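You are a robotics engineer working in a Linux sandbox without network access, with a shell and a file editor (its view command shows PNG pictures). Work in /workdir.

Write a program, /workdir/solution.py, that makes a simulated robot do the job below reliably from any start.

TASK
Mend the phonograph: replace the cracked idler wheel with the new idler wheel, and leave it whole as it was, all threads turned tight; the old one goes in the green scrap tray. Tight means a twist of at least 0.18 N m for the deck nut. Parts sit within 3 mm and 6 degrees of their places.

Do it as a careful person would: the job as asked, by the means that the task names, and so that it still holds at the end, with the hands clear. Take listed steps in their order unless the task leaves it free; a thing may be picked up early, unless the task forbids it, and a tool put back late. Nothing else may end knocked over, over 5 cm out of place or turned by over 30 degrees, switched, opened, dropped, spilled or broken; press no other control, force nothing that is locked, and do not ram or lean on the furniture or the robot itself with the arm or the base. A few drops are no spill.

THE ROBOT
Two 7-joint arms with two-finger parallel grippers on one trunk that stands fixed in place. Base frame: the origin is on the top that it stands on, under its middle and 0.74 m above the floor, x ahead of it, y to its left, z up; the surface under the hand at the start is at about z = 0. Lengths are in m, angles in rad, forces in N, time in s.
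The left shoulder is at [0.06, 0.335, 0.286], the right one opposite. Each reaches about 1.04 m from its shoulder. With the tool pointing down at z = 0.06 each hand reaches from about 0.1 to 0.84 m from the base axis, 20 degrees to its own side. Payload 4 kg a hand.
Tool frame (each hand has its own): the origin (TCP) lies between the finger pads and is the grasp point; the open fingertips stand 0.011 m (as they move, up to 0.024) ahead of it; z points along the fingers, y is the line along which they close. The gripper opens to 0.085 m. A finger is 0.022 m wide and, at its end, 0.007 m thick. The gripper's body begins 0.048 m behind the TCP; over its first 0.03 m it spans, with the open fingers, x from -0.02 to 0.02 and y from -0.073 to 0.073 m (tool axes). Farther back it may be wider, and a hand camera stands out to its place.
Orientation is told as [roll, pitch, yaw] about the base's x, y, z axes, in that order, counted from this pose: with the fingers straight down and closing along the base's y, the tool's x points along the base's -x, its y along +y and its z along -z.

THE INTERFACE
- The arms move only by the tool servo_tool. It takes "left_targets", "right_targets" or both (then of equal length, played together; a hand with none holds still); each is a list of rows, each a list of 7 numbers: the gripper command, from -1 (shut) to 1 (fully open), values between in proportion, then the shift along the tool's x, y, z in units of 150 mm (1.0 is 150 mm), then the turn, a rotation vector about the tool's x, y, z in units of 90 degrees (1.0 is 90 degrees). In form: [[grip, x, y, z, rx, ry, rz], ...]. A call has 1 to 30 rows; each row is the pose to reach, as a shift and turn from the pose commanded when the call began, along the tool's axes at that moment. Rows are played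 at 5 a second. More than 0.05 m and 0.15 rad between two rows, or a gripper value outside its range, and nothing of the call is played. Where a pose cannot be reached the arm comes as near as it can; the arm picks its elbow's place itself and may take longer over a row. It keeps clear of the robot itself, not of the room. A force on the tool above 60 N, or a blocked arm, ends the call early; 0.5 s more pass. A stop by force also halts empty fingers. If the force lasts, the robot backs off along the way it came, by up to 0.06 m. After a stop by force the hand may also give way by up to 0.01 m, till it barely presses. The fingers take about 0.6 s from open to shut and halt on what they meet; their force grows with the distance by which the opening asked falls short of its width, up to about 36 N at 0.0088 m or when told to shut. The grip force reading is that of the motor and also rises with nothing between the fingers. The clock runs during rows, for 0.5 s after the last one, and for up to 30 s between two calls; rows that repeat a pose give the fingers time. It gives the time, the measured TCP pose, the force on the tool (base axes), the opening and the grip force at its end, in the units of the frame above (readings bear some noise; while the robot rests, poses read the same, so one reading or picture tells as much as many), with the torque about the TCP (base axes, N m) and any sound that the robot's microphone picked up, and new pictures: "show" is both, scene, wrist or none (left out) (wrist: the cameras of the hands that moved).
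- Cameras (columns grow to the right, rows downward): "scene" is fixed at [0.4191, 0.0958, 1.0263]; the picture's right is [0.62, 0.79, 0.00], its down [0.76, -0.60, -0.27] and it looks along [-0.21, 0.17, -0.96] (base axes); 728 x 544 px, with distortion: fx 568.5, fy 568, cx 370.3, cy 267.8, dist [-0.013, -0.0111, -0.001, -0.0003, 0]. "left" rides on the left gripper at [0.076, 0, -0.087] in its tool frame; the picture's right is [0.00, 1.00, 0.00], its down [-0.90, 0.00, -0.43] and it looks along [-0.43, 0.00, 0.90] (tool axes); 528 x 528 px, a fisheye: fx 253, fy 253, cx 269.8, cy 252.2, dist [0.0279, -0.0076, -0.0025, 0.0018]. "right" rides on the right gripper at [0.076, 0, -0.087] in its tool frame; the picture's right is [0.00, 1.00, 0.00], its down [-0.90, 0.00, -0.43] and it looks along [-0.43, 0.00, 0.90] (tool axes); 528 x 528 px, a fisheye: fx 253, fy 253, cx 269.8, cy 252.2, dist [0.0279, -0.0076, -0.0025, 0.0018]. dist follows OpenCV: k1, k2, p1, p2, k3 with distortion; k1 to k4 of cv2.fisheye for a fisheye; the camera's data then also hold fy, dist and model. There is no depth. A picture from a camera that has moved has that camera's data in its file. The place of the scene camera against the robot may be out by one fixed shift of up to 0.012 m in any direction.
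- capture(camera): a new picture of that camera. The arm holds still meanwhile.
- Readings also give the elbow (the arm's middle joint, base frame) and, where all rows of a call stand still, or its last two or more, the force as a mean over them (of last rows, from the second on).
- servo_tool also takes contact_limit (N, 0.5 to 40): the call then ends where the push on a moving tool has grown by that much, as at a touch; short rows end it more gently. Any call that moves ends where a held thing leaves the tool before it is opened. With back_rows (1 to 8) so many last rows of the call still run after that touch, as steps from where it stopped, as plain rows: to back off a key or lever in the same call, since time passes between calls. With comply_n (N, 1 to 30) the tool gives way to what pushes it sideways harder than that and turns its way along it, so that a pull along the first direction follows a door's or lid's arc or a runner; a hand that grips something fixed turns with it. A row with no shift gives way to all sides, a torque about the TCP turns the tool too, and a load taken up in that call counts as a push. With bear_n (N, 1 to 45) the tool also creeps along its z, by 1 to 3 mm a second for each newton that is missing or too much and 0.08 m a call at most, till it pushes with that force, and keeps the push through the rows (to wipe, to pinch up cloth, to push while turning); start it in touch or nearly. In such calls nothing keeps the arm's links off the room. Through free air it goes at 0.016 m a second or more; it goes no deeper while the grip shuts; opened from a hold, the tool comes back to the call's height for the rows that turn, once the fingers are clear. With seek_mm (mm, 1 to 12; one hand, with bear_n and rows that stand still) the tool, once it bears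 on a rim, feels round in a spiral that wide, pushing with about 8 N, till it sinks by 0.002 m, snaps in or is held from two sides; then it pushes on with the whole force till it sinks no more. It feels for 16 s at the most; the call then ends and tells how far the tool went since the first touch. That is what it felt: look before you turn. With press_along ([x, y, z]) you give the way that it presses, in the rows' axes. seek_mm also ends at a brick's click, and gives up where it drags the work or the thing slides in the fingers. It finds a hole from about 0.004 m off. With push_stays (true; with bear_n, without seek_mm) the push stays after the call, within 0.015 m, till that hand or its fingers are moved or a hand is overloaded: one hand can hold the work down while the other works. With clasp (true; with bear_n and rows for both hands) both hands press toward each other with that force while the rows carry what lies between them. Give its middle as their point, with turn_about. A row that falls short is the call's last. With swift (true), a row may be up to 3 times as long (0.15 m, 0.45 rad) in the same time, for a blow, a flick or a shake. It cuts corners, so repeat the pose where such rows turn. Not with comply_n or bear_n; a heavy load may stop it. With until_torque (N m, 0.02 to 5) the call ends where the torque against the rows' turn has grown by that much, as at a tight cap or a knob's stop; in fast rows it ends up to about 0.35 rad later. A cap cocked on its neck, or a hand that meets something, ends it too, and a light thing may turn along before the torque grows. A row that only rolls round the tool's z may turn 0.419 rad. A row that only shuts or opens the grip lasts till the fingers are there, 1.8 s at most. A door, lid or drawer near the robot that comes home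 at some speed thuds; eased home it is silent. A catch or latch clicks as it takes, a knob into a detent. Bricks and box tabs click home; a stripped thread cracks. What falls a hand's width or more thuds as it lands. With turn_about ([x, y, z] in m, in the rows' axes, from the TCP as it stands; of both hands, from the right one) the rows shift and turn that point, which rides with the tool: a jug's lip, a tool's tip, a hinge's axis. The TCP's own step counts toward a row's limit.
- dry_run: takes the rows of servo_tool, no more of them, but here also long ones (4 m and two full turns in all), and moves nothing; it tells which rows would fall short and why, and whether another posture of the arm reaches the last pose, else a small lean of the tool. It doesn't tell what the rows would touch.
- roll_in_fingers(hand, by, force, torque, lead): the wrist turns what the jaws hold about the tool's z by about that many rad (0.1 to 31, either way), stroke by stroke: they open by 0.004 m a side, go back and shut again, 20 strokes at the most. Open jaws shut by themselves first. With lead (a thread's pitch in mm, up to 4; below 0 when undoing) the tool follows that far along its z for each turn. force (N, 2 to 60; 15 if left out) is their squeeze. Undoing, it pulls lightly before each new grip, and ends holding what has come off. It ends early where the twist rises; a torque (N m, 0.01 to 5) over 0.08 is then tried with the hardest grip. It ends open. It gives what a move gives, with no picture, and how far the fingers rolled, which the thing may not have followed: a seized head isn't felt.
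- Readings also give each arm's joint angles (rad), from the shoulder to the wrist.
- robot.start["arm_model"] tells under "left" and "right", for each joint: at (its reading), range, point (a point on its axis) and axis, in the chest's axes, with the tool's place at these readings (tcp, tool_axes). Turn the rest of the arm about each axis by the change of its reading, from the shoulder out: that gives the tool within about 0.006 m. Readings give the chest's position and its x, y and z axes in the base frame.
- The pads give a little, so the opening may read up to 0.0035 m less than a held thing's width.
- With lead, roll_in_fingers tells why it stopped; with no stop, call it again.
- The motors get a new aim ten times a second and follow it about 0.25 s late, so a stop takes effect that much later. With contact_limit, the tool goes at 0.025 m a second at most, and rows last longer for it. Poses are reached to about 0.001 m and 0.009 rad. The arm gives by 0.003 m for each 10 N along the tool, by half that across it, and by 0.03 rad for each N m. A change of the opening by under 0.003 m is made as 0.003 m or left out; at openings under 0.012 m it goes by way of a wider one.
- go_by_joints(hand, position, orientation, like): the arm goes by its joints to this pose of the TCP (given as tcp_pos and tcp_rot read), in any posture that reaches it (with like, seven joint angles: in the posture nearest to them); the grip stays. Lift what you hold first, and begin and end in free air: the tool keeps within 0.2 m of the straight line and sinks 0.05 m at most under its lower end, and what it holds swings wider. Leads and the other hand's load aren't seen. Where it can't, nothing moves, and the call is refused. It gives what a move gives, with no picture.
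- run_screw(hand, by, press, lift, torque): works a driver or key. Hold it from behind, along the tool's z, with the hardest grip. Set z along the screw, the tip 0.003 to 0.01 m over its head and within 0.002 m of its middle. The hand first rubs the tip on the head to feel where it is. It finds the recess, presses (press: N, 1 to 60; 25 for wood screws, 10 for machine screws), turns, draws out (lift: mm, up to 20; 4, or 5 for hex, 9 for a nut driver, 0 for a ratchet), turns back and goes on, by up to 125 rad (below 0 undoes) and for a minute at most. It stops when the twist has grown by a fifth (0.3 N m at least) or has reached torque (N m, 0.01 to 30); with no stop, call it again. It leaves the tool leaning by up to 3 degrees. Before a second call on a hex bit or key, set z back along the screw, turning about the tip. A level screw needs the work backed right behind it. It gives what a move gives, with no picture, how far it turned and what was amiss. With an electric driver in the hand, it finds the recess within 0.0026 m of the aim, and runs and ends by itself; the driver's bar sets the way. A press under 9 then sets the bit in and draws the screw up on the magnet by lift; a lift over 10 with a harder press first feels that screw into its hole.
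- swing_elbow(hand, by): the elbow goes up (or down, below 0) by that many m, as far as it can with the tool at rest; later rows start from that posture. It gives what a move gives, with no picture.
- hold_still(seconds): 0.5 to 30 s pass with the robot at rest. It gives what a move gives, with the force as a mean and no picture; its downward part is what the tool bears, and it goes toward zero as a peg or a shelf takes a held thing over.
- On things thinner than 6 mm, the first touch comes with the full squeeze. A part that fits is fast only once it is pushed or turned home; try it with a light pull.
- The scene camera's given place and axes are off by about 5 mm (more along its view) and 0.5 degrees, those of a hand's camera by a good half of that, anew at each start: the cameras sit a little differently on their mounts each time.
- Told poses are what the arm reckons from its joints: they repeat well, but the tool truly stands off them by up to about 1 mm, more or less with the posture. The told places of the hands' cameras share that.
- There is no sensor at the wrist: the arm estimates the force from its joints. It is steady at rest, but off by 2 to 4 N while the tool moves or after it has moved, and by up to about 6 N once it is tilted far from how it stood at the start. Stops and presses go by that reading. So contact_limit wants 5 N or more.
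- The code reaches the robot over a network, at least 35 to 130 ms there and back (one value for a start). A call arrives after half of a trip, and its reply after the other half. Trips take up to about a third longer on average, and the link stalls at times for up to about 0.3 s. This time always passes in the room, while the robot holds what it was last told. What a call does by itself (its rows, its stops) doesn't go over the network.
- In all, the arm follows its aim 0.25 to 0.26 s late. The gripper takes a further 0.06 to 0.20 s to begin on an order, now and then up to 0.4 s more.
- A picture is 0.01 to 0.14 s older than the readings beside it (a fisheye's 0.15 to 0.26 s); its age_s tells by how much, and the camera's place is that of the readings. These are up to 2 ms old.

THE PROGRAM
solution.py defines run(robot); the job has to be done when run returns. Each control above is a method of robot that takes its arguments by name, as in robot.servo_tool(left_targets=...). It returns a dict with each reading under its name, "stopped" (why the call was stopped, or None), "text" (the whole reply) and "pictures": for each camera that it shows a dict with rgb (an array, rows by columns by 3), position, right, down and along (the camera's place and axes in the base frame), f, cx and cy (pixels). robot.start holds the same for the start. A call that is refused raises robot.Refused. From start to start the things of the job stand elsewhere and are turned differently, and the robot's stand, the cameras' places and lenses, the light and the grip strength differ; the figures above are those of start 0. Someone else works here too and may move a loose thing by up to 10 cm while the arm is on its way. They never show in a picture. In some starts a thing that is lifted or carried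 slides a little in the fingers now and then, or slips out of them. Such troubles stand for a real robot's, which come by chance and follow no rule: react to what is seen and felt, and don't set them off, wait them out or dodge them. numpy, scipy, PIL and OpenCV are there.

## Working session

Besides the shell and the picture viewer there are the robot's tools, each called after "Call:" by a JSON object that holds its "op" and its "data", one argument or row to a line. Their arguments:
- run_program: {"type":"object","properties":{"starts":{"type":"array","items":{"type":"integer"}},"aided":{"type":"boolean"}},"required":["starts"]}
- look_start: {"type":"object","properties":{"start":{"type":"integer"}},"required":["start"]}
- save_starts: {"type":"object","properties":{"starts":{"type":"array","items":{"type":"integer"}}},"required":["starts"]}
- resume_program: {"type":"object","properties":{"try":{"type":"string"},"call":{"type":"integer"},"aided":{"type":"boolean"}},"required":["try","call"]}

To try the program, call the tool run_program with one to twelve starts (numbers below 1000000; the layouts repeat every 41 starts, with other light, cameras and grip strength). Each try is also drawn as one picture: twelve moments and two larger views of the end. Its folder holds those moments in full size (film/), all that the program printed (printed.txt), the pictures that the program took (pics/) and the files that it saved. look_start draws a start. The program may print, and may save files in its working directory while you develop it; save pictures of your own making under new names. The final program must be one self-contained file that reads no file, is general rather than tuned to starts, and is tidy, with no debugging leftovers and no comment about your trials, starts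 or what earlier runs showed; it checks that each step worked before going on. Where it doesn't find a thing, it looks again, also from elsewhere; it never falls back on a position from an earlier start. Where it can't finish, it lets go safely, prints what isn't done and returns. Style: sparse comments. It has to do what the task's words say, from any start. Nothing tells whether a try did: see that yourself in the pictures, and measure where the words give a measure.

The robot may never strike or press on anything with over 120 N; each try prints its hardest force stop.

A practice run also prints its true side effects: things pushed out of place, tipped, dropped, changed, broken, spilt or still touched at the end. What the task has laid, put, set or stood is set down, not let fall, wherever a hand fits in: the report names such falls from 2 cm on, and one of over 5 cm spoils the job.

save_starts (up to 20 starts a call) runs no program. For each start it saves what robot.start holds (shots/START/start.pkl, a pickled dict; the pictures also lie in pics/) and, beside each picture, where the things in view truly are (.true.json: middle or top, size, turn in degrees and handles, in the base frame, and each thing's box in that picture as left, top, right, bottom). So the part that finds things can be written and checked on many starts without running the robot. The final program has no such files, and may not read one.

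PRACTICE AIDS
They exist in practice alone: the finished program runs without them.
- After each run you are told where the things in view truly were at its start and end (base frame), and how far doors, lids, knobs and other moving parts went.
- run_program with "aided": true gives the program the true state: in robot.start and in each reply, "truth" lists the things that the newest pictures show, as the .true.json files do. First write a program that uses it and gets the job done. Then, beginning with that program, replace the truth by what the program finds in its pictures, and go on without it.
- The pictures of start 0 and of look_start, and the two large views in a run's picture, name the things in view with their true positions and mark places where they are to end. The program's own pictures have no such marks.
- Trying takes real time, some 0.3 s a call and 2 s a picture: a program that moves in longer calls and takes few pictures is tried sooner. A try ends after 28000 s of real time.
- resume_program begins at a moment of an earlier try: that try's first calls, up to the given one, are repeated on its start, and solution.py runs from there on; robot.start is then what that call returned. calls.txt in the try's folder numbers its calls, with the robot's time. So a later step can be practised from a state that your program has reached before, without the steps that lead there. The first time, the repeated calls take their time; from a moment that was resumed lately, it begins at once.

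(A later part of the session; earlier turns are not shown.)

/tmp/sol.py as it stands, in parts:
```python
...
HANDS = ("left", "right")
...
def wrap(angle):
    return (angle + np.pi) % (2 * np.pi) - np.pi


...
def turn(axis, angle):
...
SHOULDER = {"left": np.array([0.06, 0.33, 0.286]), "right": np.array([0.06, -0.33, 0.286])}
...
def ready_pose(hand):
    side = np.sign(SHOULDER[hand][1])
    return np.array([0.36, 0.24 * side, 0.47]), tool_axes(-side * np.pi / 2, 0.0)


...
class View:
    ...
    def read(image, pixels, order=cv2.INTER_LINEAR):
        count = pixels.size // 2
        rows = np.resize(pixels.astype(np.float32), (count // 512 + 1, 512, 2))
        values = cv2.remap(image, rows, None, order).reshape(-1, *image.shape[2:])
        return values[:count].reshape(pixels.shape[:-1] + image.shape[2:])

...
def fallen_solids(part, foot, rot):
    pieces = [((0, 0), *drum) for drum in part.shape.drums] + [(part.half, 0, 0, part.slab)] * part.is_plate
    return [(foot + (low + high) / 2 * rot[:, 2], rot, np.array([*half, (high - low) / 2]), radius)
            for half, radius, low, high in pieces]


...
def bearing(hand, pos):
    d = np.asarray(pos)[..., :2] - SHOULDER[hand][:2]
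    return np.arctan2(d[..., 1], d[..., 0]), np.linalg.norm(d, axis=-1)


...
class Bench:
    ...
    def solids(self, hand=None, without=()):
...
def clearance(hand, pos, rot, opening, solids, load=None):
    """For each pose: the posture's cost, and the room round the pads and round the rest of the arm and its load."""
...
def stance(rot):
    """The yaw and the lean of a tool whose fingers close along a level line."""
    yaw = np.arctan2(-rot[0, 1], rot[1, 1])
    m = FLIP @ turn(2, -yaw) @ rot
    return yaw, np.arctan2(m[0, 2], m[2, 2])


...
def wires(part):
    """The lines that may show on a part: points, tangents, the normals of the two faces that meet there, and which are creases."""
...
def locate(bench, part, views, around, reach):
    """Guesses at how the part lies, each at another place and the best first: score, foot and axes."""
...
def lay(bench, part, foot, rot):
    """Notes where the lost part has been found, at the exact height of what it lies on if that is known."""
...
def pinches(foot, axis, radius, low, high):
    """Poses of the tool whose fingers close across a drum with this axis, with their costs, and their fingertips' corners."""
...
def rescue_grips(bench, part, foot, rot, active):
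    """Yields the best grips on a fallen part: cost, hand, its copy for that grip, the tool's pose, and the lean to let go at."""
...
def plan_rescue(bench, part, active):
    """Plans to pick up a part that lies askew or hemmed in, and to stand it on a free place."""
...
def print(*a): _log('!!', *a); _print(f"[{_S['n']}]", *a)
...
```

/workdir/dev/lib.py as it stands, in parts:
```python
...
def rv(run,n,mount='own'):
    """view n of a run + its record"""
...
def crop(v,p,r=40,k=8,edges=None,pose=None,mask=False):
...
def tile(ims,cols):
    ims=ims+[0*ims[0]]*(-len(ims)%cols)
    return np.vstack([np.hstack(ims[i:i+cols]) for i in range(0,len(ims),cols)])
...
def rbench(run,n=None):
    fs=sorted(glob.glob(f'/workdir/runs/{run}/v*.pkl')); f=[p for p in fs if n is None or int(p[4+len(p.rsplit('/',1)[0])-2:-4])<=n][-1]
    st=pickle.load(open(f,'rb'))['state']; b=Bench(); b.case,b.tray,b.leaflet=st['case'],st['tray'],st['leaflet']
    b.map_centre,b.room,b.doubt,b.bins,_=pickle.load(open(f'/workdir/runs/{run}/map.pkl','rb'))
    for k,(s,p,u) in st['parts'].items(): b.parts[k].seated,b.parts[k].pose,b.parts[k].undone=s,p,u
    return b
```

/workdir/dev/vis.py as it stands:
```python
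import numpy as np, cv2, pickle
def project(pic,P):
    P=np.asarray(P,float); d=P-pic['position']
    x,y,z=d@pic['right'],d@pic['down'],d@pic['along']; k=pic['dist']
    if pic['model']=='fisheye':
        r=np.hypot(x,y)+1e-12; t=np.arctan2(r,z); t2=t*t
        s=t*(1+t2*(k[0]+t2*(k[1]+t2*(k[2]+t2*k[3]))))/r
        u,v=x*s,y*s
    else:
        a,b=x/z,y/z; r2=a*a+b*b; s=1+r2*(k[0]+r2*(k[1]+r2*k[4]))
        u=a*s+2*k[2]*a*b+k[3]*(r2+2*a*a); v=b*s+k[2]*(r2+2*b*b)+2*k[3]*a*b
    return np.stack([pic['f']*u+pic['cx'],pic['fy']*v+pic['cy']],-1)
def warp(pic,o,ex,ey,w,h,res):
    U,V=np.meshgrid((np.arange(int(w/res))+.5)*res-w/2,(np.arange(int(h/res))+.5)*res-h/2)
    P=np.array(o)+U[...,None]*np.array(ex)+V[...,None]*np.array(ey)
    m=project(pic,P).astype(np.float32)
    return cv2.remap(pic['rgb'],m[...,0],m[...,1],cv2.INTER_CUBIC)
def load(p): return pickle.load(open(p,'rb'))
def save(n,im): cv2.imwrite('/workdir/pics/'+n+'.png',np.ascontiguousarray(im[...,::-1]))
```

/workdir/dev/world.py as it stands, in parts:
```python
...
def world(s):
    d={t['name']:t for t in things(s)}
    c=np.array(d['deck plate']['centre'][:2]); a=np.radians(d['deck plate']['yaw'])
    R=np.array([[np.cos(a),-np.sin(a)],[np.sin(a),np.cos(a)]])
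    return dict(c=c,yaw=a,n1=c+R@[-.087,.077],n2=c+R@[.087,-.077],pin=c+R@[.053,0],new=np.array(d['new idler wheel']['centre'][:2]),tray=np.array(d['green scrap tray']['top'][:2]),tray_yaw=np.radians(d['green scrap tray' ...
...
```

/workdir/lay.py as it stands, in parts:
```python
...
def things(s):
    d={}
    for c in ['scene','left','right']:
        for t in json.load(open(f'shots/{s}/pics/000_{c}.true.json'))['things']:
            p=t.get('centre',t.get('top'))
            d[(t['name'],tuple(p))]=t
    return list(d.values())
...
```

```bash
cd /workdir && cat src/f_plan.py src/g_motion.py
```

```text
# ---------------------------------------------------------------- choosing grips, places and ways

LEANS = np.radians([0, -4, 4, -8, 8, -13, 13, -18, 18, -24, 24, -30, 30, -36, 36, -42, 42])
STROKE_STEP = np.pi / 16
BRACE_SPOTS = np.vstack([lattice([-0.06, -0.03, 0.0, 0.025], [-0.064, 0.064], [CASE_FLOOR]),
                         lattice([-0.066], [-0.03, 0.0, 0.03], [CASE_FLOOR]), lattice([0.11, 0.13], [-0.074], [0.055])])
BRACE_RUN = 0.1


@dataclass
class Plan:
    hand: str
    lean: float
    turn: float             # the tool's yaw less the part's
    target: np.ndarray      # the part's pose when it has been moved
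    goal: str
    brace: tuple = None     # the other hand's pose, if it has to hold the case down
    pinch: tuple = None     # for a fallen part: a copy of it with this grip's measures, the tool's pose, its foot and its outline


def lift_cost(hand, part, pos, rot, level, solids, opening=None):
    """What it costs to hold a part that lies at this level with this pose of the tool, and to lift it straight up."""
    lift = np.maximum(CARRY_HEIGHT - level, 0.03)
    cost = np.zeros(pos.shape[:-1])
    for share in (0.0, 0.25, 0.55, 1.0):
        posture, pads, body = clearance(hand, pos + np.multiply.outer(share * lift, UP), rot, opening or part.opening, solids)
        cost = np.maximum(cost, np.where((pads > 0) & (body > 0.003), posture + 1.5 * ramp(body, 0.016, 0.003), np.inf))
    for failed_hand, failed_pos, failed_rot in part.failed:
        alike = (np.linalg.norm((pos - failed_pos)[..., :2], axis=-1) < 0.02) & (np.sum(rot * failed_rot, (-1, -2)) > 2.85)
        cost += 4.0 * alike * (failed_hand == hand)
    return cost


def grip_cost(hand, part, foot, yaw, lean, solids, opening=None):
    return lift_cost(hand, part, *grasp_pose(part, foot, yaw, lean), foot[..., 2], solids, opening)


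def stroke_range(bench, hand, nut, lean):
    """The yaws between which the hand can turn this nut, and what that costs."""
    seat = bench.seat_of(nut)
    yaws = yaw_for(hand, seat, np.arange(10, -11, -1) * STROKE_STEP)
    costs = grip_cost(hand, nut, seat, yaws, lean + 0 * yaws, bench.solids(hand, [nut]), nut.width + 0.009)
    best = None, None, np.inf
    for steps in (16, 12, 8, 4):
        for first in range(len(yaws) - steps):
            span = costs[first:first + steps + 1]
            cost = (span.max() + span.mean()) / 2 + 16 / steps - 1
            if cost < best[2]:
                best = yaws[first], yaws[first + steps], cost
    return best


def site_costs(bench, hand, part, pose, at_seat, without=()):
    """The cost of each lean and each turn of the grip for the part at this pose."""
    lean, grip_turn = np.meshgrid(LEANS, part.grip_turns, indexing="ij")
    cost = abs(lean) * (14 if at_seat else 7)
    if at_seat and part.fastening == "thread":
        return cost + [[stroke_range(bench, hand, part, angle)[2]] for angle in LEANS]
    if part.seated and part.fastening == "snap":
        cost += 8 * ramp(bearing(hand, pose)[1], 0.5, 0.68)  # an outstretched arm pulls weakly
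    return cost + grip_cost(hand, part, pose, pose[3] + grip_turn, lean, bench.solids(hand, [part, *without]))


def find_berth(bench, part, hand, lean, grip_turn, twist, taker=None, margin=0.025):
    """A free place on the table where this grip can set the part down; taker is a hand and lean that must reach it too."""
    solids = bench.solids(hand, [part])
    taken = solids + [solid for other in bench.parts.values() if other.name != part.name and other.berth is not None
                      for solid in part_solids(other, other.berth)]
    taken.append(block(bench.tray, (-0.05, 0.05), (-0.05, 0.05), (0, 0.022)))
    spots = floor_grid(bench.case, 36, 0.015).reshape(-1, 3)
    size = max(part.radius, min(part.half))
    room = bench.look_up(bench.room, spots) - size
    gap = np.minimum(gaps(spots + 0.004 * UP, taken), gaps(spots + 0.07 * UP, taken)) - size
    cost = 3 * np.linalg.norm(spots - bench.case[:3], axis=1) + 1.5 * ramp(room, 0.08, 0.02) + ramp(gap, 0.07, 0.03)
    cost += 5 * bench.look_up(bench.doubt, spots) + 2 * ramp(spots[:, 0], 0.15, 0.0)
    for user in [hand] + ([taker[0]] if taker else []):
        radius = bearing(user, spots)[1]
        cost += np.where(radius < 0.8, 12 * np.maximum(abs(radius - 0.45) - 0.1, 0), np.inf)
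    cost[(room < margin) | (gap < margin)] = np.inf
    order = np.argsort(cost)[:min(np.isfinite(cost).sum(), 240)]
    twists = np.arange(-8, 9) * 0.25
    for first in range(0, len(order), 16):
        chosen = order[first:first + 16]
        feet = np.repeat(spots[chosen, None], len(twists), 1)
        yaws = yaw_for(hand, feet, twists)
        total = cost[chosen, None] + 0.3 * abs(twists - twist) + grip_cost(hand, part, feet, yaws, lean + 0 * yaws, solids)
        outline = feet[..., None, :] + part.outline() @ np.swapaxes(turn(2, yaws - grip_turn), -1, -2)
        spare = np.min([gaps(outline + z * UP, taken).min(-1) for z in (0.004, 0.07, CARRY_HEIGHT)], 0)
        total += ramp(spare, 0.06, 0.025)
        total[np.minimum(spare, bench.look_up(bench.room, outline).min(-1) + 0.005) < margin] = np.inf
        if taker and np.isfinite(total.min()):
            other_yaws = yaw_for(taker[0], feet, twists)
            total += grip_cost(taker[0], part, feet, other_yaws, taker[1] + 0 * yaws, bench.solids(taker[0], [part])).min(1)[:, None]
        i, j = np.unravel_index(np.argmin(total), total.shape)
        if np.isfinite(total[i, j]):
            return np.array([*feet[i, j], yaws[i, j] - grip_turn])
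    return None


def goal_pose(bench, part, goal):
    return bench.seat_of(part) if goal == "seat" else bench.tray + [0, 0, TRAY_FLOOR, 0]


def plan_to_table(bench, part, start, taker=None):
    """The cheapest of these grips for which the table has a place."""
    pose = bench.pose_of(part)
    ways = [(hand, lean, costs) for hand, table in zip(HANDS, start) for lean, costs in zip(LEANS, table) if np.isfinite(costs.min())]
    ways.sort(key=lambda way: way[2].min())
    for margin, (hand, lean, costs) in product((0.025, 0.012), ways[:10]):
        grip_turn = part.grip_turns[np.argmin(costs)]
        twist = 0.0 if part.screwed_on else twist_for(hand, pose, pose[3] + grip_turn)
        berth = find_berth(bench, part, hand, lean, grip_turn, twist, taker, margin)
        if berth is not None:
            return Plan(hand, lean, grip_turn, berth, "table")
    return None


def plan_to_goal(bench, part, goal, start, end):
    """The cheapest move to the seat or the tray; by way of the table if that is much easier."""
    turning = np.full((part.sides,) * 2, np.inf if part.is_plate else 2.0 * ("wheel" not in part.name))
    np.fill_diagonal(turning, 0)
    direct = start[..., None] + end[..., None, :] + turning
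    plan = None
    if np.isfinite(end.min()) and direct.min() > start.min() + end.min() + 3.5:
        h, lean, _ = np.unravel_index(np.argmin(end), end.shape)
        plan = plan_to_table(bench, part, start, (HANDS[h], LEANS[lean]))
    if plan is None and np.isfinite(direct.min()):
        h, lean, i, j = np.unravel_index(np.argmin(direct), direct.shape)
        turns = part.grip_turns
        plan = Plan(HANDS[h], LEANS[lean], turns[i], goal_pose(bench, part, goal) + [0, 0, 0, turns[j] - turns[i]], goal)
    return plan


def passable(bench, part, plan, without):
    """Whether the hand has a way to the part, and on from there to its target."""
    pose, hand = bench.pose_of(part), plan.hand
    first, last = pose[3] + plan.turn, plan.target[3] + plan.turn
    if part.fastening == "thread" and (part.seated or plan.goal == "seat"):
        yaw = stroke_range(bench, hand, part, plan.lean)[1]
        first, last = (yaw, last) if part.seated else (first, yaw)
    pos, rot = grasp_pose(part, pose, first, plan.lean)
    if part.lifts_case:
        plan.brace = find_brace(bench, OTHER[hand], arm_solids(hand, inverse(hand, pos, rot), part.opening))
        if plan.brace is None:
            return False
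    return has_way(hand, part, (pos, rot), grasp_pose(part, plan.target, last, plan.lean), bench.solids(hand, [part, *without]),
                   (carry(pose, part.outline()) - pos) @ rot)


def has_way(hand, part, start, end, solids, load):
    start, end = ((pos + LOOK_HEIGHT * UP, rot) for pos, rot in (start, end))
    return (route(hand, ready_pose(hand), start, part.opening, solids) is not None
            and route(hand, start, end, part.width, solids, load) is not None)


def choose(bench, part, goal, active, without=()):
    """Plans a move of the upright part to its seat, the tray or the table; None if there is no such move."""
    pose = bench.pose_of(part)
    start = np.array([site_costs(bench, hand, part, pose, part.seated, without) + 1.2 * (hand != active) for hand in HANDS])
    end = None
    if goal != "table":
        end = np.array([site_costs(bench, hand, part, goal_pose(bench, part, goal), goal == "seat") for hand in HANDS])
    for _ in range(16):
        plan = plan_to_table(bench, part, start) if end is None else plan_to_goal(bench, part, goal, start, end)
        if plan is None or passable(bench, part, plan, without):
            return plan
        costs = start[HANDS.index(plan.hand)]
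        costs += 0.3 + 0.7 * (LEANS == plan.lean)[:, None] + 1.0 * (abs(wrap(part.grip_turns - plan.turn)) < 0.6)
        costs[LEANS == plan.lean, part.grip_turns == plan.turn] = np.inf
    return None


def find_brace(bench, hand, other_arm):
    """A pose from which the shut fingers, going straight ahead, come to bear on the phonograph; clear of the other arm."""
    platter = bench.parts["platter"]
    spots = hoop(0.066, platter.seat[2] + platter.slab, 16) if platter.seated else BRACE_SPOTS
    index, twist, lean = lattice(range(len(spots)), np.arange(-7, 8) * 0.33, LEANS[5:]).T
    rot = tool_axes(yaw_for(hand, bench.case, twist), lean)
    pos = carry(bench.case, spots[index.astype(int)]) + np.multiply.outer(0.011 * abs(np.sin(lean)) + 0.009, UP)
    pos -= fingertip(0.0) * rot[..., 2]
    solids, cost = bench.solids(hand), 1.5 * abs(lean)
    for back, (near, least) in product(np.linspace(0, BRACE_RUN, 4), ((solids, 0.004), (other_arm, 0.015))):
        posture, pads, body = clearance(hand, pos - back * rot[..., 2], rot, 0.0, near)
        cost += np.where(np.minimum(pads, body) > least, posture / 8 + ramp(body, 3 * least, least), np.inf)
        pos, rot, cost = (values[np.isfinite(cost)] for values in (pos, rot, cost))
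        if len(cost) == 0:
            return None
    for i in np.argsort(cost)[:24:3]:
        pose = pos[i] - BRACE_RUN * rot[i, :, 2], rot[i]
        if route(hand, ready_pose(hand), pose, 0.0, solids + other_arm) is not None:
            return pose
    return None


def vantage(bench, hand, spot, height, twist, aside=0.0):
    """A clear pose from which the hand's camera looks down on the spot, or on it from this far aside, if there is one."""
    pos = floor_grid(spot, 14, 0.02).reshape(-1, 3) + height * UP
    rot = tool_axes(yaw_for(hand, pos, twist), 0.0)
    posture, pads, body = clearance(hand, pos, rot, FULL_OPENING, bench.solids(hand))
    miss = np.linalg.norm((pos + rot @ [0.02, aside, 0] - spot[:3])[:, :2], axis=1)
    cost = np.where(np.minimum(pads, body) > 0.03, posture + 12 * miss, np.inf)
    if bench.room is not None:
        cost[bench.look_up(bench.room, pos) < 0.05] = np.inf
    if bench.leaflet is not None:
        cost[((pos - bench.leaflet[:3]) @ turn(2, bench.leaflet[3]))[:, 1] > 0] = np.inf
    best = np.argmin(cost)
    return (pos[best], rot[best]) if np.isfinite(cost[best]) else None


def stance(rot):
    """The yaw and the lean of a tool whose fingers close along a level line."""
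    yaw = np.arctan2(-rot[0, 1], rot[1, 1])
    m = FLIP @ turn(2, -yaw) @ rot
    return yaw, np.arctan2(m[0, 2], m[2, 2])


def route(hand, start, end, opening, solids, load=None):
    """Poses that lead up, across and down from one pose to another, round the arm's own foot and clear of the solids."""
    first, last = (np.array([*bearing(hand, pos), twist_for(hand, pos, stance(rot)[0]), stance(rot)[1]]) for pos, rot in (start, end))
    lowest = CARRY_HEIGHT + max(fingertip(opening), 0 if load is None else -np.min(load @ start[1][2]))
    share = np.linspace(0, 1, 101)
    arch = np.sin(np.pi * share)
    paces = share, ramp(share, 0.5, 1), ramp(share, 0, 0.5)
    best, best_merit = None, -np.inf
    for extra, pace, bulge, upright in product((0, 0.04, 0.1, 0.17), paces, (0, 0.5, 1), (0, 1) if load is None else (0,)):
        if best_merit > 0.012 - 0.05 * extra:
            break
        azimuth, radius, twist, lean = (first + np.c_[share, share, pace, pace] * (last - first)).T
        radius = radius + bulge * arch**0.6 * (0.42 - radius)
        heights = np.linspace(*(max(pos[2], lowest + extra) for pos, _ in (start, end)), len(share))
        pos = np.c_[SHOULDER[hand][:2] + radius[:, None] * np.c_[np.cos(azimuth), np.sin(azimuth)], heights]
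        rot = tool_axes(azimuth - np.pi - twist, lean * (1 - upright * arch))
        posture, pads, body = clearance(hand, pos[::2], rot[::2], opening, solids, load)
        room = np.minimum(pads, body)
        merit = np.min(room + np.maximum(0.016 - room[[0, -1]].min(), 0)) - 0.05 * extra
        if np.isfinite(posture[2:-2]).all() and room.min() > min(0.002, *(room[[0, -1]] - 0.001)) and merit > best_merit:
            best, best_merit = (pos, rot), merit
    if best is None:
        return None
    pos, rot = best
    turns = Rotation.from_matrix(np.swapaxes(rot[:-1], 1, 2) @ rot[1:]).magnitude()
    effort = np.r_[0, np.cumsum(np.maximum(np.linalg.norm(np.diff(pos, axis=0), axis=1) / 0.035, turns / 0.115))]
    picks = np.searchsorted(effort, np.linspace(0, effort[-1], int(effort[-1]) + 2)[1:] - 1e-9)
    corners = [start, (pos[0], rot[0]), *((pos[i], rot[i]) for i in picks), (pos[-1], rot[-1]), end]
    return [pose for here, there in zip(corners, corners[1:]) for pose in line(here, there)]


def line(start, end, step=0.045, turn_step=0.14):
    spin = Rotation.from_matrix(start[1].T @ end[1]).as_rotvec()
    count = int(np.ceil(max(np.linalg.norm(end[0] - start[0]) / step, np.linalg.norm(spin) / turn_step) - 1e-6))
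    return [(start[0] + share * (end[0] - start[0]), start[1] @ Rotation.from_rotvec(share * spin).as_matrix())
            for share in np.arange(1, count + 1) / max(count, 1)]


# ---------------------------------------------------------------- moving an arm


class Arm:
    """One arm: what it last read, and the pose and opening that it was last told."""

    def __init__(self, robot, hand):
        self.robot, self.hand = robot, hand
        self.side = np.sign(SHOULDER[hand][1])
        self.ready = ready_pose(hand)
        self.folded = False
        self.opening = FULL_OPENING
        self.mount = None
        self.sounds = []
        self.note(robot.start)
        self.aim = self.pose

    def note(self, reply):
        pos, angles, self.joints, self.force, self.width = (
            np.asarray(reply[f"{self.hand}_{key}"], float) for key in ("tcp_pos", "tcp_rot", "joint angles", "ft_force", "grip_width"))
        self.pose = pos, Rotation.from_euler("xyz", angles).as_matrix() @ FLIP
        self.stopped = reply.get("stopped") or ""
        self.sounds += [row for row in reply.get("text", "").splitlines() if row.startswith("heard")]

    def heard(self, sound):
        return any(sound in row for row in self.sounds)

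    def play(self, poses, **options):
        """Runs through the poses and tells whether it got to their end."""
        for first in range(0, len(poses), 30):
            (pos, rot), rows, spin = self.aim, [], np.zeros(3)
            for self.aim in poses[first:first + 30]:
                short = Rotation.from_matrix(rot.T @ self.aim[1]).as_rotvec()
                spin = short * (1 - 2 * np.pi / np.linalg.norm(short)) if short @ spin < -4 else short
                rows.append([2 * self.opening / FULL_OPENING - 1, *(self.aim[0] - pos) @ rot / 0.15, *spin / (np.pi / 2)])
            reply = self.robot.servo_tool(**{f"{self.hand}_targets": np.array(rows).tolist()}, **options)
            self.note(reply)
            if self.stopped or "out of reach" in reply["text"]:
                self.aim = self.pose
                return False
        return True

    def shift(self, by, step=0.045, rest=0, **options):
        end = self.aim[0] + by, self.aim[1]
        return self.play(line(self.aim, end, step) + [end] * rest, **options)

    def grip(self, opening):
        self.opening = opening
        self.play([self.aim])

    def travel(self, pose, opening, solids, load=None):
        """Goes to the pose clear of the solids, and tells whether it got there."""
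        for _ in range(3):
            self.aim = self.pose
            path = route(self.hand, self.aim, pose, opening, solids, load)
            if path is None:
                via = self.ready[0], tool_axes(stance(self.ready[1])[0], stance(pose[1])[1])
                legs = [route(self.hand, *leg, opening, solids, load) for leg in ((self.aim, via), (via, pose))]
                if None in legs:
                    return False
                path = legs[0] + legs[1]
            self.play(path + [pose] * 2)
            if np.linalg.norm(self.pose[0] - pose[0]) < 0.006:
                return True
            if "left the tool" in self.stopped or np.linalg.norm(self.force) > 20:
                break
        return False

    def settle(self, pos, rot):
        """Comes to the pose and works off what the readings show to be missing."""
        self.play(line(self.aim, (pos, rot), 0.012, 0.05) + [(pos, rot)])
        for _ in range(4):
            miss, spin = pos - self.pose[0], rot @ self.pose[1].T
            askew = Rotation.from_matrix(spin).magnitude() > 0.013
            if np.linalg.norm(miss * [1, 1, 0.4]) < 0.0004 and not askew:
                return
            end = self.aim[0] + 0.8 * miss, spin @ self.aim[1] if askew else self.aim[1]
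            self.play(line(self.aim, end, 0.012, 0.05) + [end])
        if np.linalg.norm(pos - self.pose[0]) > 0.002:
            raise Mishap(f"the {self.hand} hand does not reach its place")

    def build_up(self, step, count):
        """Aims higher or lower step by step, giving way to what pushes the hand sideways; yields the upward force on it."""
        slack, push = self.force, np.zeros(3)
        for _ in range(count):
            self.shift(step * UP + 0.0002 * push * [1, 1, 0], 0.001, rest=1)
            push = self.force - slack
            yield push[2]

    def feel_round(self):
        """Bears down lightly and circles till what the hand holds sinks."""
        self.play([self.aim] * 2, bear_n=6, seek_mm=4, press_along=(-self.aim[1][2]).tolist())
        self.aim = self.pose

    def twirl(self, pivot, lean, angle, sink=0.0, step=0.4, **options):
        """Lets the fingers come to their opening, then turns clockwise about the upright through the pivot (tool's frame)."""
        pos, rot = self.aim
        down = turn(1, lean)[2]
        pivot = pivot if lean else np.zeros(3)
        count = int(abs(angle) / (min(step, 0.135) if lean else step)) + 1
        poses = []
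        for share in np.linspace(0, 1, count + 1):
            turned = rot @ Rotation.from_rotvec(share * angle * down).as_matrix()
            poses.append((pos + (rot - turned) @ pivot + share * sink * rot @ down, turned))
        return self.play(poses, **options)

    def jump(self, joints):
        pos, rot, _, _ = forward(self.hand, joints)
        angles = Rotation.from_matrix(rot @ FLIP).as_euler("xyz")
        try:
            reply = self.robot.go_by_joints(hand=self.hand, position=pos.tolist(), orientation=angles.tolist(), like=joints.tolist())
        except self.robot.Refused as refusal:
            raise Mishap(f"the {self.hand} arm has no room to swing") from refusal
        self.note(reply)
        self.aim = self.pose
        if np.linalg.norm(self.pose[0] - pos) > 0.03:
            raise Trouble(f"the {self.hand} arm is held up")

    def unfold(self):
        self.jump(inverse(self.hand, *self.ready))
        self.folded = False

    def fold(self):
        """From the ready pose to one high above the table, out of the other arm's way."""
        self.jump(np.array([0, -0.1, 0, 0.75, 0, 1.6, np.copysign(1.2, self.joints[6])]))
        self.folded = True

    def raise_elbow(self):
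        highest = forward(self.hand, inverse(self.hand, *self.pose))[2]
        elbow = forward(self.hand, self.joints)[2]
        if np.linalg.norm(highest - elbow) > 0.1:
            self.note(self.robot.swing_elbow(hand=self.hand, by=float(highest[2] - elbow[2] + 0.01)))

    def look(self, picture=None):
        """A picture whose camera is placed by the TCP's reading, so that what it shows is in the frame the hand moves in."""
        picture = picture or self.robot.capture(camera=self.hand)["pictures"][self.hand]
        view = View({**picture, "position": self.pose[0] + self.pose[1] @ CAMERA_PLACE}, self.mount)
        view.hide_hand(*self.pose, self.width)
        return view
```

```bash
cd /workdir && cat dev/world.py | head -30; ls dev; grep -n "^## [LRO]\|^!!" runs/029_start117/log.txt | cut -c1-230 | tail -12; grep -n "^## [LRO]\|^!!" runs/029_start118/log.txt | cut -c1-230 | sed -n '1,5p;$p'; grep -n "^## [LRO]" runs/029_start118/log.txt | cut -c1-230 | tail -3
```

```text
import json,pickle,numpy as np,sys
sys.path.insert(0,'/workdir')
from lay import things
def world(s):
    d={t['name']:t for t in things(s)}
    c=np.array(d['deck plate']['centre'][:2]); a=np.radians(d['deck plate']['yaw'])
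    R=np.array([[np.cos(a),-np.sin(a)],[np.sin(a),np.cos(a)]])
    return dict(c=c,yaw=a,n1=c+R@[-.087,.077],n2=c+R@[.087,-.077],pin=c+R@[.053,0],new=np.array(d['new idler wheel']['centre'][:2]),tray=np.array(d['green scrap tray']['top'][:2]),tray_yaw=np.radians(d['green scrap tray']['yaw']),leaf=d.get('leaflet'))
if __name__=='__main__':
    B={'L':np.array([.06,.33]),'R':np.array([.06,-.33])}
    for s in range(41):
        w=world(s); o=f'{s:2d} '
        for h in 'LR':
            o+=h+': '
            for k in ('c','n1','n2','pin','new','tray'):
                r=np.linalg.norm(w[k]-B[h]); o+=f"{r:.2f}{'*' if r<.255 or r>.70 else ' '}"
            o+='  '
        o+='pole: '+' '.join(f"{k}={np.linalg.norm(w[k]):.2f}" for k in ('c','n1','n2','pin','new','tray') if np.linalg.norm(w[k])<.19)
        print(o)
base.py
e1.py
e10.py
e11.py
e12.py
e13.py
e14.py
e15.py
e16.py
e2.py
e3.py
e4.py
e5.py
e6.py
e7.py
e8.py
e9.py
ed.py
fa.sh
fell.py
final_v1.py
fl.sh
g.sh
ins.py
k1.py
k2.py
k3.py
k4.py
k5.py
k6.py
kin.py
l1.py
l2.py
lib.py
locs.py
lost.py
m3.pkl
map0.pkl
map1.pkl
map10.pkl
map11.pkl
map12.pkl
map13.pkl
map14.pkl
map15.pkl
map16.pkl
map17.pkl
map18.pkl
map19.pkl
map2.pkl
map20.pkl
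map21.pkl
map22.pkl
map23.pkl
map24.pkl
map25.pkl
map26.pkl
map27.pkl
map28.pkl
map29.pkl
map3.pkl
map30.pkl
map31.pkl
map32.pkl
map33.pkl
map34.pkl
map35.pkl
map36.pkl
map37.pkl
map38.pkl
map39.pkl
map4.pkl
map40.pkl
map5.pkl
map6.pkl
map7.pkl
map8.pkl
map9.pkl
mk.sh
mounts.pkl
p1.py
p2.py
pr.py
pull.py
q1.py
q2.py
q3.py
q4.py
q5.py
q6.py
q7.py
reg.py
remap.py
res.py
src_v1
t1.py
t2.py
t3.py
t4.py
t5.py
t6.py
t7.py
t8.py
tq.py
unused.py
v1.py
v2.py
v3.py
v4.py
v5.py
v6.py
v7.py
vis.py
world.py
wrap.py
x_data.py
x_drop.py
x_seek.py
x_torque.py
299:## LOC {'name': 'keeper cap', 'ns': [226, 228, 230, 232], 'around': [0.385, 0.0889, 0.0291], 'reach': 0.04, 'true': [0.382, 0.083, 0.019, -0.6283], 'tilt': 86} => tilt 90 err [-1.  1.] [(5.6, 90), (3.9, 90), (3.3, 95)]
300:## RESCUE keeper cap ('left', 0.016, 0.014, 'L', -4, 68, array([ 0.54,  0.05,  0.  , -3.39]))
322:## LOC {'name': 'keeper cap', 'ns': [243, 245, 247, 249], 'around': [0.5377, 0.0496, 0.0], 'reach': 0.2, 'true': [0.54, 0.051, 0.0, -1.1345], 'tilt': 0} => tilt 0 err [-0.  1.] [(16.3, 0), (13.6, 6), (12.7, 13)]
335:## LOC {'name': 'keeper cap', 'ns': [251, 253, 255, 257], 'around': [0.5398, 0.0519, 0.0003], 'reach': 0.04, 'true': [0.54, 0.051, 0.0, -1.1345], 'tilt': 0} => tilt 0 err [-0.  1.] [(18.4, 0), (14.8, 1), (14.1, 180)]
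414:!! Trying again: the keeper cap is no longer in the hand.
430:## LOC {'name': 'keeper cap', 'ns': [321, 323, 325, 327], 'around': [0.4054, -0.0247, 0.0836], 'reach': 0.2, 'true': [0.406, -0.021, -0.003, -1.6406], 'tilt': 86} => tilt 90 err [0. 1.] [(9.6, 90), (9.3, 90), (8.9, 90)]
443:## ONPIN keeper cap [329, 331, 333, 335] (array([ 0.41, -0.02, -0.  , -1.64]), 86)
451:!! Trying again: the fingers missed the keeper cap.
466:## LOC {'name': 'keeper cap', 'ns': [344, 346, 348, 350], 'around': [0.3212, 0.1164, 0.0435], 'reach': 0.2, 'true': [0.406, -0.021, -0.003, -1.6406], 'tilt': 86} => tilt 90 err [-1.  1.] [(9.3, 90), (8.7, 90), (8.7, 90)]
479:## LOC {'name': 'keeper cap', 'ns': [352, 354, 356, 358], 'around': [0.4101, -0.0194, 0.0078], 'reach': 0.04, 'true': [0.406, -0.021, -0.003, -1.6406], 'tilt': 86} => tilt 90 err [-0.  1.] [(8.4, 90), (8.4, 90), (8.4, 90)]
480:## RESCUE keeper cap None
481:!! Stopped: the keeper cap could not be brought to the seat. Not done: keeper cap to the seat, deck plate to the seat, front nut to the seat, rear nut to the seat, platter to the seat, adaptor ring to the seat, spindle cap to 
132:!! Trying again: the rear nut is no longer in the hand.
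148:## LOC {'name': 'rear nut', 'ns': [112, 114, 116, 118], 'around': [0.4396, 0.3414, 0.1219], 'reach': 0.2, 'true': [0.477, 0.276, -0.005, -1.2915], 'tilt': 90} => tilt 90 err [-0. -1.] [(2.6, 90), (0.3, 90), (0.0, 0)]
162:## LOC {'name': 'rear nut', 'ns': [120, 123, 125, 127], 'around': [0.4697, 0.2733, 0.0113], 'reach': 0.04, 'true': [0.477, 0.276, -0.005, -1.2915], 'tilt': 90} => tilt 90 err [-0. -1.] [(4.2, 90), (0.8, 84), (0.5, 90)]
175:## LOC {'name': 'rear nut', 'ns': [129, 131, 133, 135], 'around': [0.6796, 0.3414, 0.1219], 'reach': 0.2, 'true': [0.477, 0.276, -0.005, -1.2915], 'tilt': 90} => tilt 39 err [-2. -1.] [(2.8, 39), (1.9, 0), (1.4, 90)]
188:## LOC {'name': 'rear nut', 'ns': [137, 139, 141, 143], 'around': [0.4698, 0.2756, 0.0012], 'reach': 0.04, 'true': [0.477, 0.276, -0.005, -1.2915], 'tilt': 90} => tilt 90 err [-0. -1.] [(4.4, 90), (3.4, 92), (0.8, 90)]
354:!! Stopped: the rear nut could not be brought to the table. Not done: rear nut to the table, front nut to the table, deck plate to the table, keeper cap to the table, old wheel to the tray, new wheel to the seat, keeper cap to
339:## LOC {'name': 'rear nut', 'ns': [233, 235, 237, 239], 'around': [0.3587, 0.4001, 0.1219], 'reach': 0.2, 'true': [0.477, 0.276, -0.005, -1.2915], 'tilt': 90} => tilt 90 err [-0. -0.] [(3.1, 90), (1.6, 25), (0.4, 39)]
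352:## LOC {'name': 'rear nut', 'ns': [241, 243, 245, 247], 'around': [0.4695, 0.274, 0.0119], 'reach': 0.04, 'true': [0.477, 0.276, -0.005, -1.2915], 'tilt': 90} => tilt 90 err [-0. -1.] [(5.1, 90), (3.5, 90), (1.9, 90)]
353:## RESCUE rear nut None
```

```bash
cd /workdir && sed -n 40,60p dev/lib.py; cat > /tmp/t.py <<'E'
exec(open('/workdir/dev/lib.py').read())
ims=[]
for run,ns,p in (('029_start117',[352,354,356,358],[0.406,-0.021,0.008]),('029_start118',[241,243,245,247],[0.477,0.276,0.012])):
    for n in ns: ims.append(crop(rv(run,n),p,50,3))
save('t',tile(ims,4))
E
python /tmp/t.py 2>/dev/null
```

```text
TN={'spindle cap': 'spindle cap', 'adaptor ring': 'singles adaptor ring', 'platter': 'turntable platter', 'rear nut': 'deck nut', 'front nut': 'deck nut', 'deck plate': 'deck plate', 'keeper cap': 'keeper', 'old wheel': 'cracked idler', 'new wheel': 'new idler'}
def tpose(d,name,near=None):
    c=[t for t in d['truth'] or [] if TN.get(name,name) in t['name'] and 'centre' in t and 'goal' not in t['name']]
    if not c: return None
    t=c[0] if near is None else min(c,key=lambda t:np.linalg.norm(np.array(t['centre'][:2])-near[:2]))
    return np.array([*t['centre'][:2],t['foot_top_z'][0],np.radians(t['yaw'])])
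def rbench(run,n=None):
    fs=sorted(glob.glob(f'/workdir/runs/{run}/v*.pkl')); f=[p for p in fs if n is None or int(p[4+len(p.rsplit('/',1)[0])-2:-4])<=n][-1]
    st=pickle.load(open(f,'rb'))['state']; b=Bench(); b.case,b.tray,b.leaflet=st['case'],st['tray'],st['leaflet']
    b.map_centre,b.room,b.doubt,b.bins,_=pickle.load(open(f'/workdir/runs/{run}/map.pkl','rb'))
    for k,(s,p,u) in st['parts'].items(): b.parts[k].seated,b.parts[k].pose,b.parts[k].undone=s,p,u
    return b
```

View /workdir/pics/t.png

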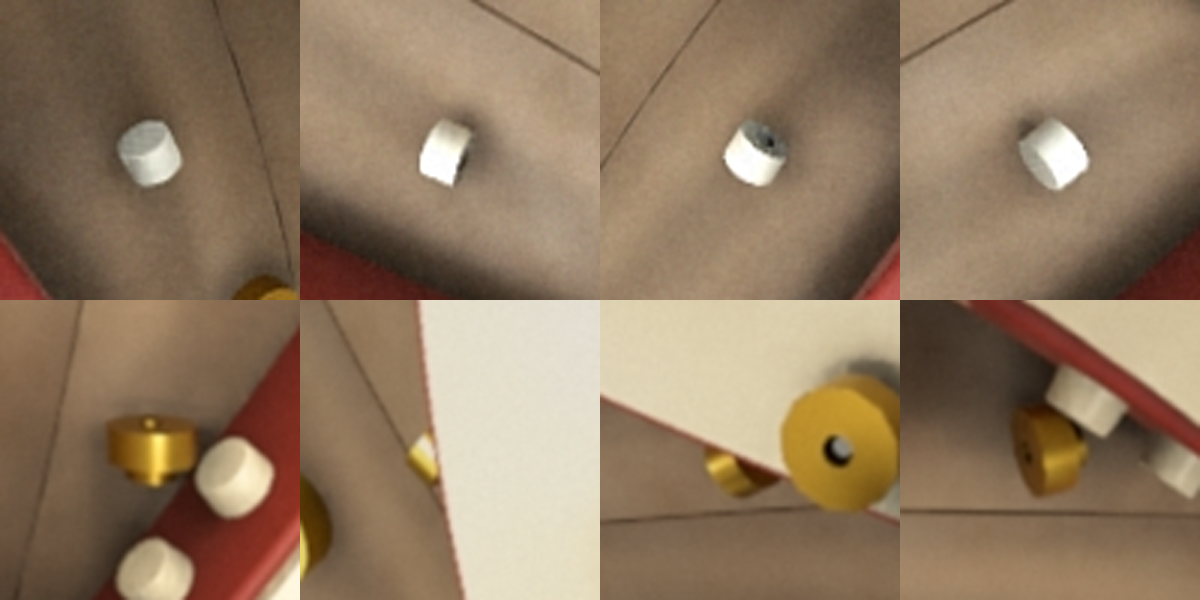

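```bash
cd /workdir && cat > /tmp/t.py <<'E'
exec(open('/workdir/dev/lib.py').read())
for run,ns,p,name,act in (('029_start117',[352,354,356,358],[0.406,-0.021,0.008],'keeper cap','left'),('029_start118',[241,243,245,247],[0.477,0.276,0.012],'rear nut','left')):
    b=rbench(run,ns[0]); part=b.parts[name]; part.seated,part.pose=False,None; part.lost=np.zeros(4)
    vs=[rv(run,n) for n in ns]
    s,foot,rot=locate(b,part,vs,np.array(p),0.04)[0]; lay(b,part,foot,rot); foot,rot=part.lie
    print(name,s,'foot',(foot-b.case[:3])@turn(2,b.case[3])*1e3,'axis',rot[:,2]@turn(2,b.case[3]),'leaf',(b.leaflet[:3]-b.case[:3])@turn(2,b.case[3]),[bearing(h,foot) for h in HANDS])
    g=sorted(rescue_grips(b,part,foot,rot,act),key=lambda g:g[0]); print(len(g))
    for x in g[:12]: print('  ',round(x[0],1),x[1],x[2].slack,np.degrees(stance(x[3][1])),round(np.degrees(x[4])))
    t=time.time(); print(plan_rescue(b,part,act) is not None,time.time()-t)
    drum=part.shape.drums[0]
    pos,tool,cost,tips=pinches(foot,rot[:,2],*drum); body = foot + wires(part)[0][::3] @ rot.T; level=body[:,2].min()
    keep = np.isfinite(cost) & (pos[:, 2] + (tool[:, 2] @ tips.T).min(1) > level + 0.001); print('keep',keep.sum(),level)
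    pos,tool=pos[keep],tool[keep]
    for h in HANDS:
        sol=b.solids(h,[part]); a,pd,bd=clearance(h,pos,tool,2*drum[0]+0.007,sol); a2,pd2,bd2=clearance(h,pos,tool,2*drum[0]+0.002,sol+fallen_solids(part,foot,rot))
        print(h,'posture',np.isfinite(a).sum(),'pads',(pd>0).sum(),(pd2>0).sum(),'body',(bd>0.003).sum(),'all',(np.isfinite(a)&(pd>0)&(pd2>0)&(bd>0.003)).sum())
E
python /tmp/t.py 2>/dev/null
```

```text
keeper cap 8.60629653930664 foot [ -5.42 147.15   7.84] axis [-1.    0.04  0.  ] leaf [0.01 0.32 0.  ] [(np.float64(-0.7986648157662474), np.float64(0.48895949709896364)), (np.float64(0.7371396838940799), np.float64(0.46074021060859804))]
2
   8.8 left 0.007 [-173.9  -24. ] 36
   9.4 right 0.007 [-173.9  -24. ] 36
True 0.4520711898803711
keep 206 0.0
left posture 135 pads 206 206 body 2 all 1
right posture 106 pads 206 206 body 2 all 1
rear nut 4.986157732819223 foot [  42.91 -114.87   12.54] axis [-0.76 -0.65  0.  ] leaf [-0.17  0.34  0.  ] [(np.float64(-0.13715466221106015), np.float64(0.41348640284167965)), (np.float64(0.9744740336942358), np.float64(0.7293464129040472))]
0
False 0.4210550785064697
keep 514 0.0007549742639531079
left posture 175 pads 0 0 body 22 all 0
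right posture 216 pads 0 0 body 22 all 0
```

```bash
cd /workdir && cat lay.py | head -20; cat > /tmp/t.py <<'E'
exec(open('/workdir/dev/lib.py').read())
from lay import things
for s in range(41):
    th=things(s); w=world(s); m=pickle.load(open(f'dev/map{s}.pkl','rb'))
    lf=[t for t in th if t['name']=='leaflet']; bins=[t for t in th if 'bin' in t['name']]
    o=f'{s:2d} '
    if lf:
        L=np.array([*lf[0]['centre'][:2],0,np.radians(lf[0]['yaw'])]); R=turn(2,L[3])
        f=lambda p:((np.array([*p[:2],0])-L[:3])@R)[:2].round(2)
        o+=f"case {f(w['c'])} yaw {np.degrees(wrap(w['yaw']-L[3])):4.0f} sh {f(SHOULDER['left'])} {f(SHOULDER['right'])} ready y {max(f(ready_pose(h)[0])[1] for h in HANDS)} new {f(w['new'])} tray {f(w['tray'])}"
        for b in bins: o+=f" bin {f(b['centre'])} {np.degrees(wrap(np.radians(b['yaw'])-L[3])):.0f}"
    print(o)
E
python /tmp/t.py 2>&1 | tail -50; head -40 dev/q7.py
```

```text
import json,pickle,numpy as np,cv2
def things(s):
    d={}
    for c in ['scene','left','right']:
        for t in json.load(open(f'shots/{s}/pics/000_{c}.true.json'))['things']:
            p=t.get('centre',t.get('top'))
            d[(t['name'],tuple(p))]=t
    return list(d.values())
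if __name__=='__main__':
    tiles=[]
    names=set()
    for s in range(42):
        im=np.full((260,260,3),255,np.uint8)
        if s<41:
            P=lambda x,y:(int(130-y*150),int(190-x*150))
            for yy in (0,0.335,-0.335): cv2.circle(im,P(0.06 if yy else 0,yy),7,(0,0,0),1)
            for t in things(s):
                names.add(t['name'])
                p=t.get('centre',t.get('top')); a=np.radians(t['yaw']); sx,sy=t['size'][:2]
                R=np.array([[np.cos(a),-np.sin(a)],[np.sin(a),np.cos(a)]])
 0 
 1 
 2 case [ 0.01 -0.3 ] yaw  -43 sh [ 0.45 -0.62] [0.38 0.04] ready y -0.09 new [-0.15 -0.56] tray [ 0.28 -0.37]
 3 case [ 0.21 -0.36] yaw   26 sh [ 0.6  -0.43] [0.42 0.21] ready y 0.04 new [ 0.01 -0.29] tray [ 0.44 -0.13]
 4 case [ 0.03 -0.24] yaw   -8 sh [ 0.48 -0.62] [0.46 0.04] ready y -0.06 new [-0.1  -0.43] tray [ 0.18 -0.46]
 5 case [ 0.01 -0.31] yaw  -11 sh [ 0.43 -0.51] [0.27 0.13] ready y -0.03 new [-0.2  -0.35] tray [ 0.26 -0.18]
 6 case [-0.22 -0.25] yaw  -21 sh [-0.71 -0.3 ] [-0.08 -0.52] ready y -0.05 new [-0.54 -0.3 ] tray [ 0.04 -0.29] bin [ 0.37 -0.18] -19
 7 case [-0.12 -0.33] yaw   35 sh [-0.36  0.1 ] [-0.32 -0.56] ready y 0.02 new [-0.33 -0.38] tray [ 0.18 -0.26]
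 8 case [-0.2  -0.36] yaw    0 sh [ 0.26 -0.5 ] [0.25 0.16] ready y 0.07 new [-0.32 -0.2 ] tray [ 0.08 -0.44]
 9 case [ 0.15 -0.23] yaw    9 sh [ 0.46 -0.49] [0.35 0.16] ready y 0.02 new [ 0.18 -0.55] tray [ 0.41 -0.32]
10 case [-0.12 -0.32] yaw  -31 sh [-0.29 -0.02] [-0.34 -0.68] ready y -0.13 new [-0.27 -0.61] tray [ 0.16 -0.33]
11 case [-0.19 -0.4 ] yaw   17 sh [-0.31  0.06] [-0.38 -0.6 ] ready y -0.06 new [-0.21 -0.18] tray [ 0.13 -0.35]
12 case [-0.07 -0.34] yaw   -4 sh [-0.53 -0.55] [ 0.13 -0.52] ready y -0.22 new [-0.25 -0.29] tray [ 0.26 -0.29] bin [0.47 0.02] 3
13 case [-0.07 -0.41] yaw  -18 sh [ 0.39 -0.65] [0.31 0.  ] ready y -0.12 new [-0.3  -0.38] tray [ 0.25 -0.41]
14 case [ 0.08 -0.47] yaw  -13 sh [ 0.51 -0.56] [0.35 0.08] ready y -0.08 new [-0.16 -0.43] tray [ 0.3 -0.2]
15 case [ 0.12 -0.29] yaw   20 sh [ 0.5  -0.44] [0.3  0.19] ready y 0.01 new [-0.11 -0.36] tray [ 0.34 -0.18]
16 case [-0.14 -0.34] yaw   28 sh [-0.7  -0.65] [-0.04 -0.62] ready y -0.32 new [-0.38 -0.37] tray [ 0.16 -0.38] bin [-0.64 -0.13] 3
17 case [ 0.03 -0.47] yaw    5 sh [ 0.48 -0.6 ] [0.34 0.05] ready y -0.1 new [-0.06 -0.29] tray [ 0.21 -0.23]
18 case [ 0.06 -0.36] yaw   31 sh [ 0.48 -0.62] [0.45 0.04] ready y -0.06 new [-0.14 -0.38] tray [ 0.36 -0.38]
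19 case [ 0.02 -0.34] yaw  -28 sh [ 0.4 -0.5] [0.34 0.16] ready y 0.04 new [-0.19 -0.32] tray [ 0.29 -0.22]
20 case [ 0.   -0.38] yaw   14 sh [ 0.44 -0.56] [0.33 0.1 ] ready y -0.04 new [-0.02 -0.19] tray [ 0.31 -0.29]
21 
22 case [-0.21 -0.29] yaw    5 sh [-0.72 -0.47] [-0.06 -0.54] ready y -0.18 new [-0.41 -0.29] tray [ 0.06 -0.3 ] bin [ 0.41 -0.11] -6
23 case [-0.06 -0.28] yaw   11 sh [ 0.36 -0.66] [ 0.33 -0.  ] ready y -0.11 new [-0.26 -0.4 ] tray [ 0.04 -0.53]
24 case [-0.06 -0.24] yaw  -11 sh [ 0.33 -0.69] [ 0.38 -0.03] ready y -0.1 new [-0.21 -0.44] tray [ 0.   -0.47]
25 case [ 0.05 -0.28] yaw    4 sh [ 0.37 -0.64] [0.34 0.02] ready y -0.08 new [-0.17 -0.31] tray [ 0.3  -0.44]
26 case [-0.17 -0.23] yaw   -7 sh [-0.28  0.14] [-0.31 -0.52] ready y 0.03 new [-0.35 -0.34] tray [ 0.13 -0.23] bin [0.41 0.  ] -3
27 case [-0.18 -0.27] yaw   -2 sh [-0.6  -0.52] [ 0.05 -0.47] ready y -0.18 new [-0.06 -0.53] tray [ 0.14 -0.26]
28 case [-0.05 -0.32] yaw  -15 sh [ 0.39 -0.53] [0.31 0.12] ready y -0.0 new [-0.28 -0.48] tray [ 0.24 -0.25]
29 case [-0.14 -0.29] yaw    3 sh [-0.11 -0.53] [ 0.54 -0.42] ready y -0.14 new [-0.36 -0.43] tray [ 0.16 -0.36] bin [-0.6  -0.08] 9
30 case [ 0.04 -0.44] yaw   23 sh [ 0.45 -0.61] [0.45 0.05] ready y -0.04 new [-0.15 -0.46] tray [ 0.37 -0.31]
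31 case [ 0.06 -0.37] yaw  -11 sh [ 0.55 -0.58] [0.42 0.07] ready y -0.08 new [-0.18 -0.3 ] tray [ 0.43 -0.33]
32 case [ 0.06 -0.29] yaw  -43 sh [ 0.42 -0.65] [0.45 0.01] ready y -0.07 new [-0.19 -0.46] tray [ 0.35 -0.35]
33 case [ 0.01 -0.42] yaw   38 sh [ 0.42 -0.63] [0.37 0.02] ready y -0.09 new [-0.09 -0.2 ] tray [ 0.31 -0.34]
34 case [-0.03 -0.27] yaw  -13 sh [-0.03 -0.49] [ 0.63 -0.44] ready y -0.15 new [-0.19 -0.54] tray [ 0.1  -0.49] bin [ 0.47 -0.03] 4
35 case [-0.03 -0.32] yaw   -5 sh [ 0.22 -0.6 ] [0.38 0.04] ready y 0.03 new [-0.3  -0.32] tray [ 0.22 -0.43]
36 case [ 0.01 -0.39] yaw  -26 sh [ 0.41 -0.57] [0.41 0.09] ready y -0.0 new [ 0.07 -0.17] tray [ 0.31 -0.39]
37 case [-0.07 -0.48] yaw   -4 sh [ 0.32 -0.61] [0.31 0.05] ready y -0.04 new [-0.35 -0.36] tray [ 0.22 -0.3 ]
38 
39 case [ 0.01 -0.46] yaw    7 sh [ 0.41 -0.62] [0.44 0.04] ready y -0.04 new [-0.07 -0.17] tray [ 0.28 -0.31]
40 
exec(open('dev/p1.py').read().split("if __name__")[0])
for s in map(int,sys.argv[1:]):
    b=mkbench(s); out=[]
    for name in ('spindle cap','keeper cap'):
        p=b.parts[name]; p.lifts_case=True
        if name=='keeper cap':
            for n in OFF[:-1]: b.parts[n].seated=False
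        t0=time.time()
        try:
            plan=choose(b,p,'table','left'); pos,rot=plan.brace; pos=pos+(BRACE_RUN+0.024)*rot[:,2]; helper=OTHER[plan.hand]
            g=grasp_pose(p,b.seat_of(p),b.case[3]+plan.turn,plan.lean); way=arm_solids(plan.hand,inverse(plan.hand,*g),p.opening)
            txt=f"{plan.hand[0]} r {bearing(plan.hand,b.seat_of(p))[1]:.2f} {np.degrees(plan.lean):.0f} lean {np.degrees(stance(rot)[1]):.0f} at {((pos-b.case[:3])@turn(2,b.case[3]))[:2]} room {clearance(helper,(pos-0.024*rot[:,2])[None],rot[None],0.0,way)[2][0]:.3f}"
        except Trouble as e: txt='NONE'
        out.append(f"{txt} {time.time()-t0:.0f}s")
    print(s,' | '.join(out),flush=True)
```

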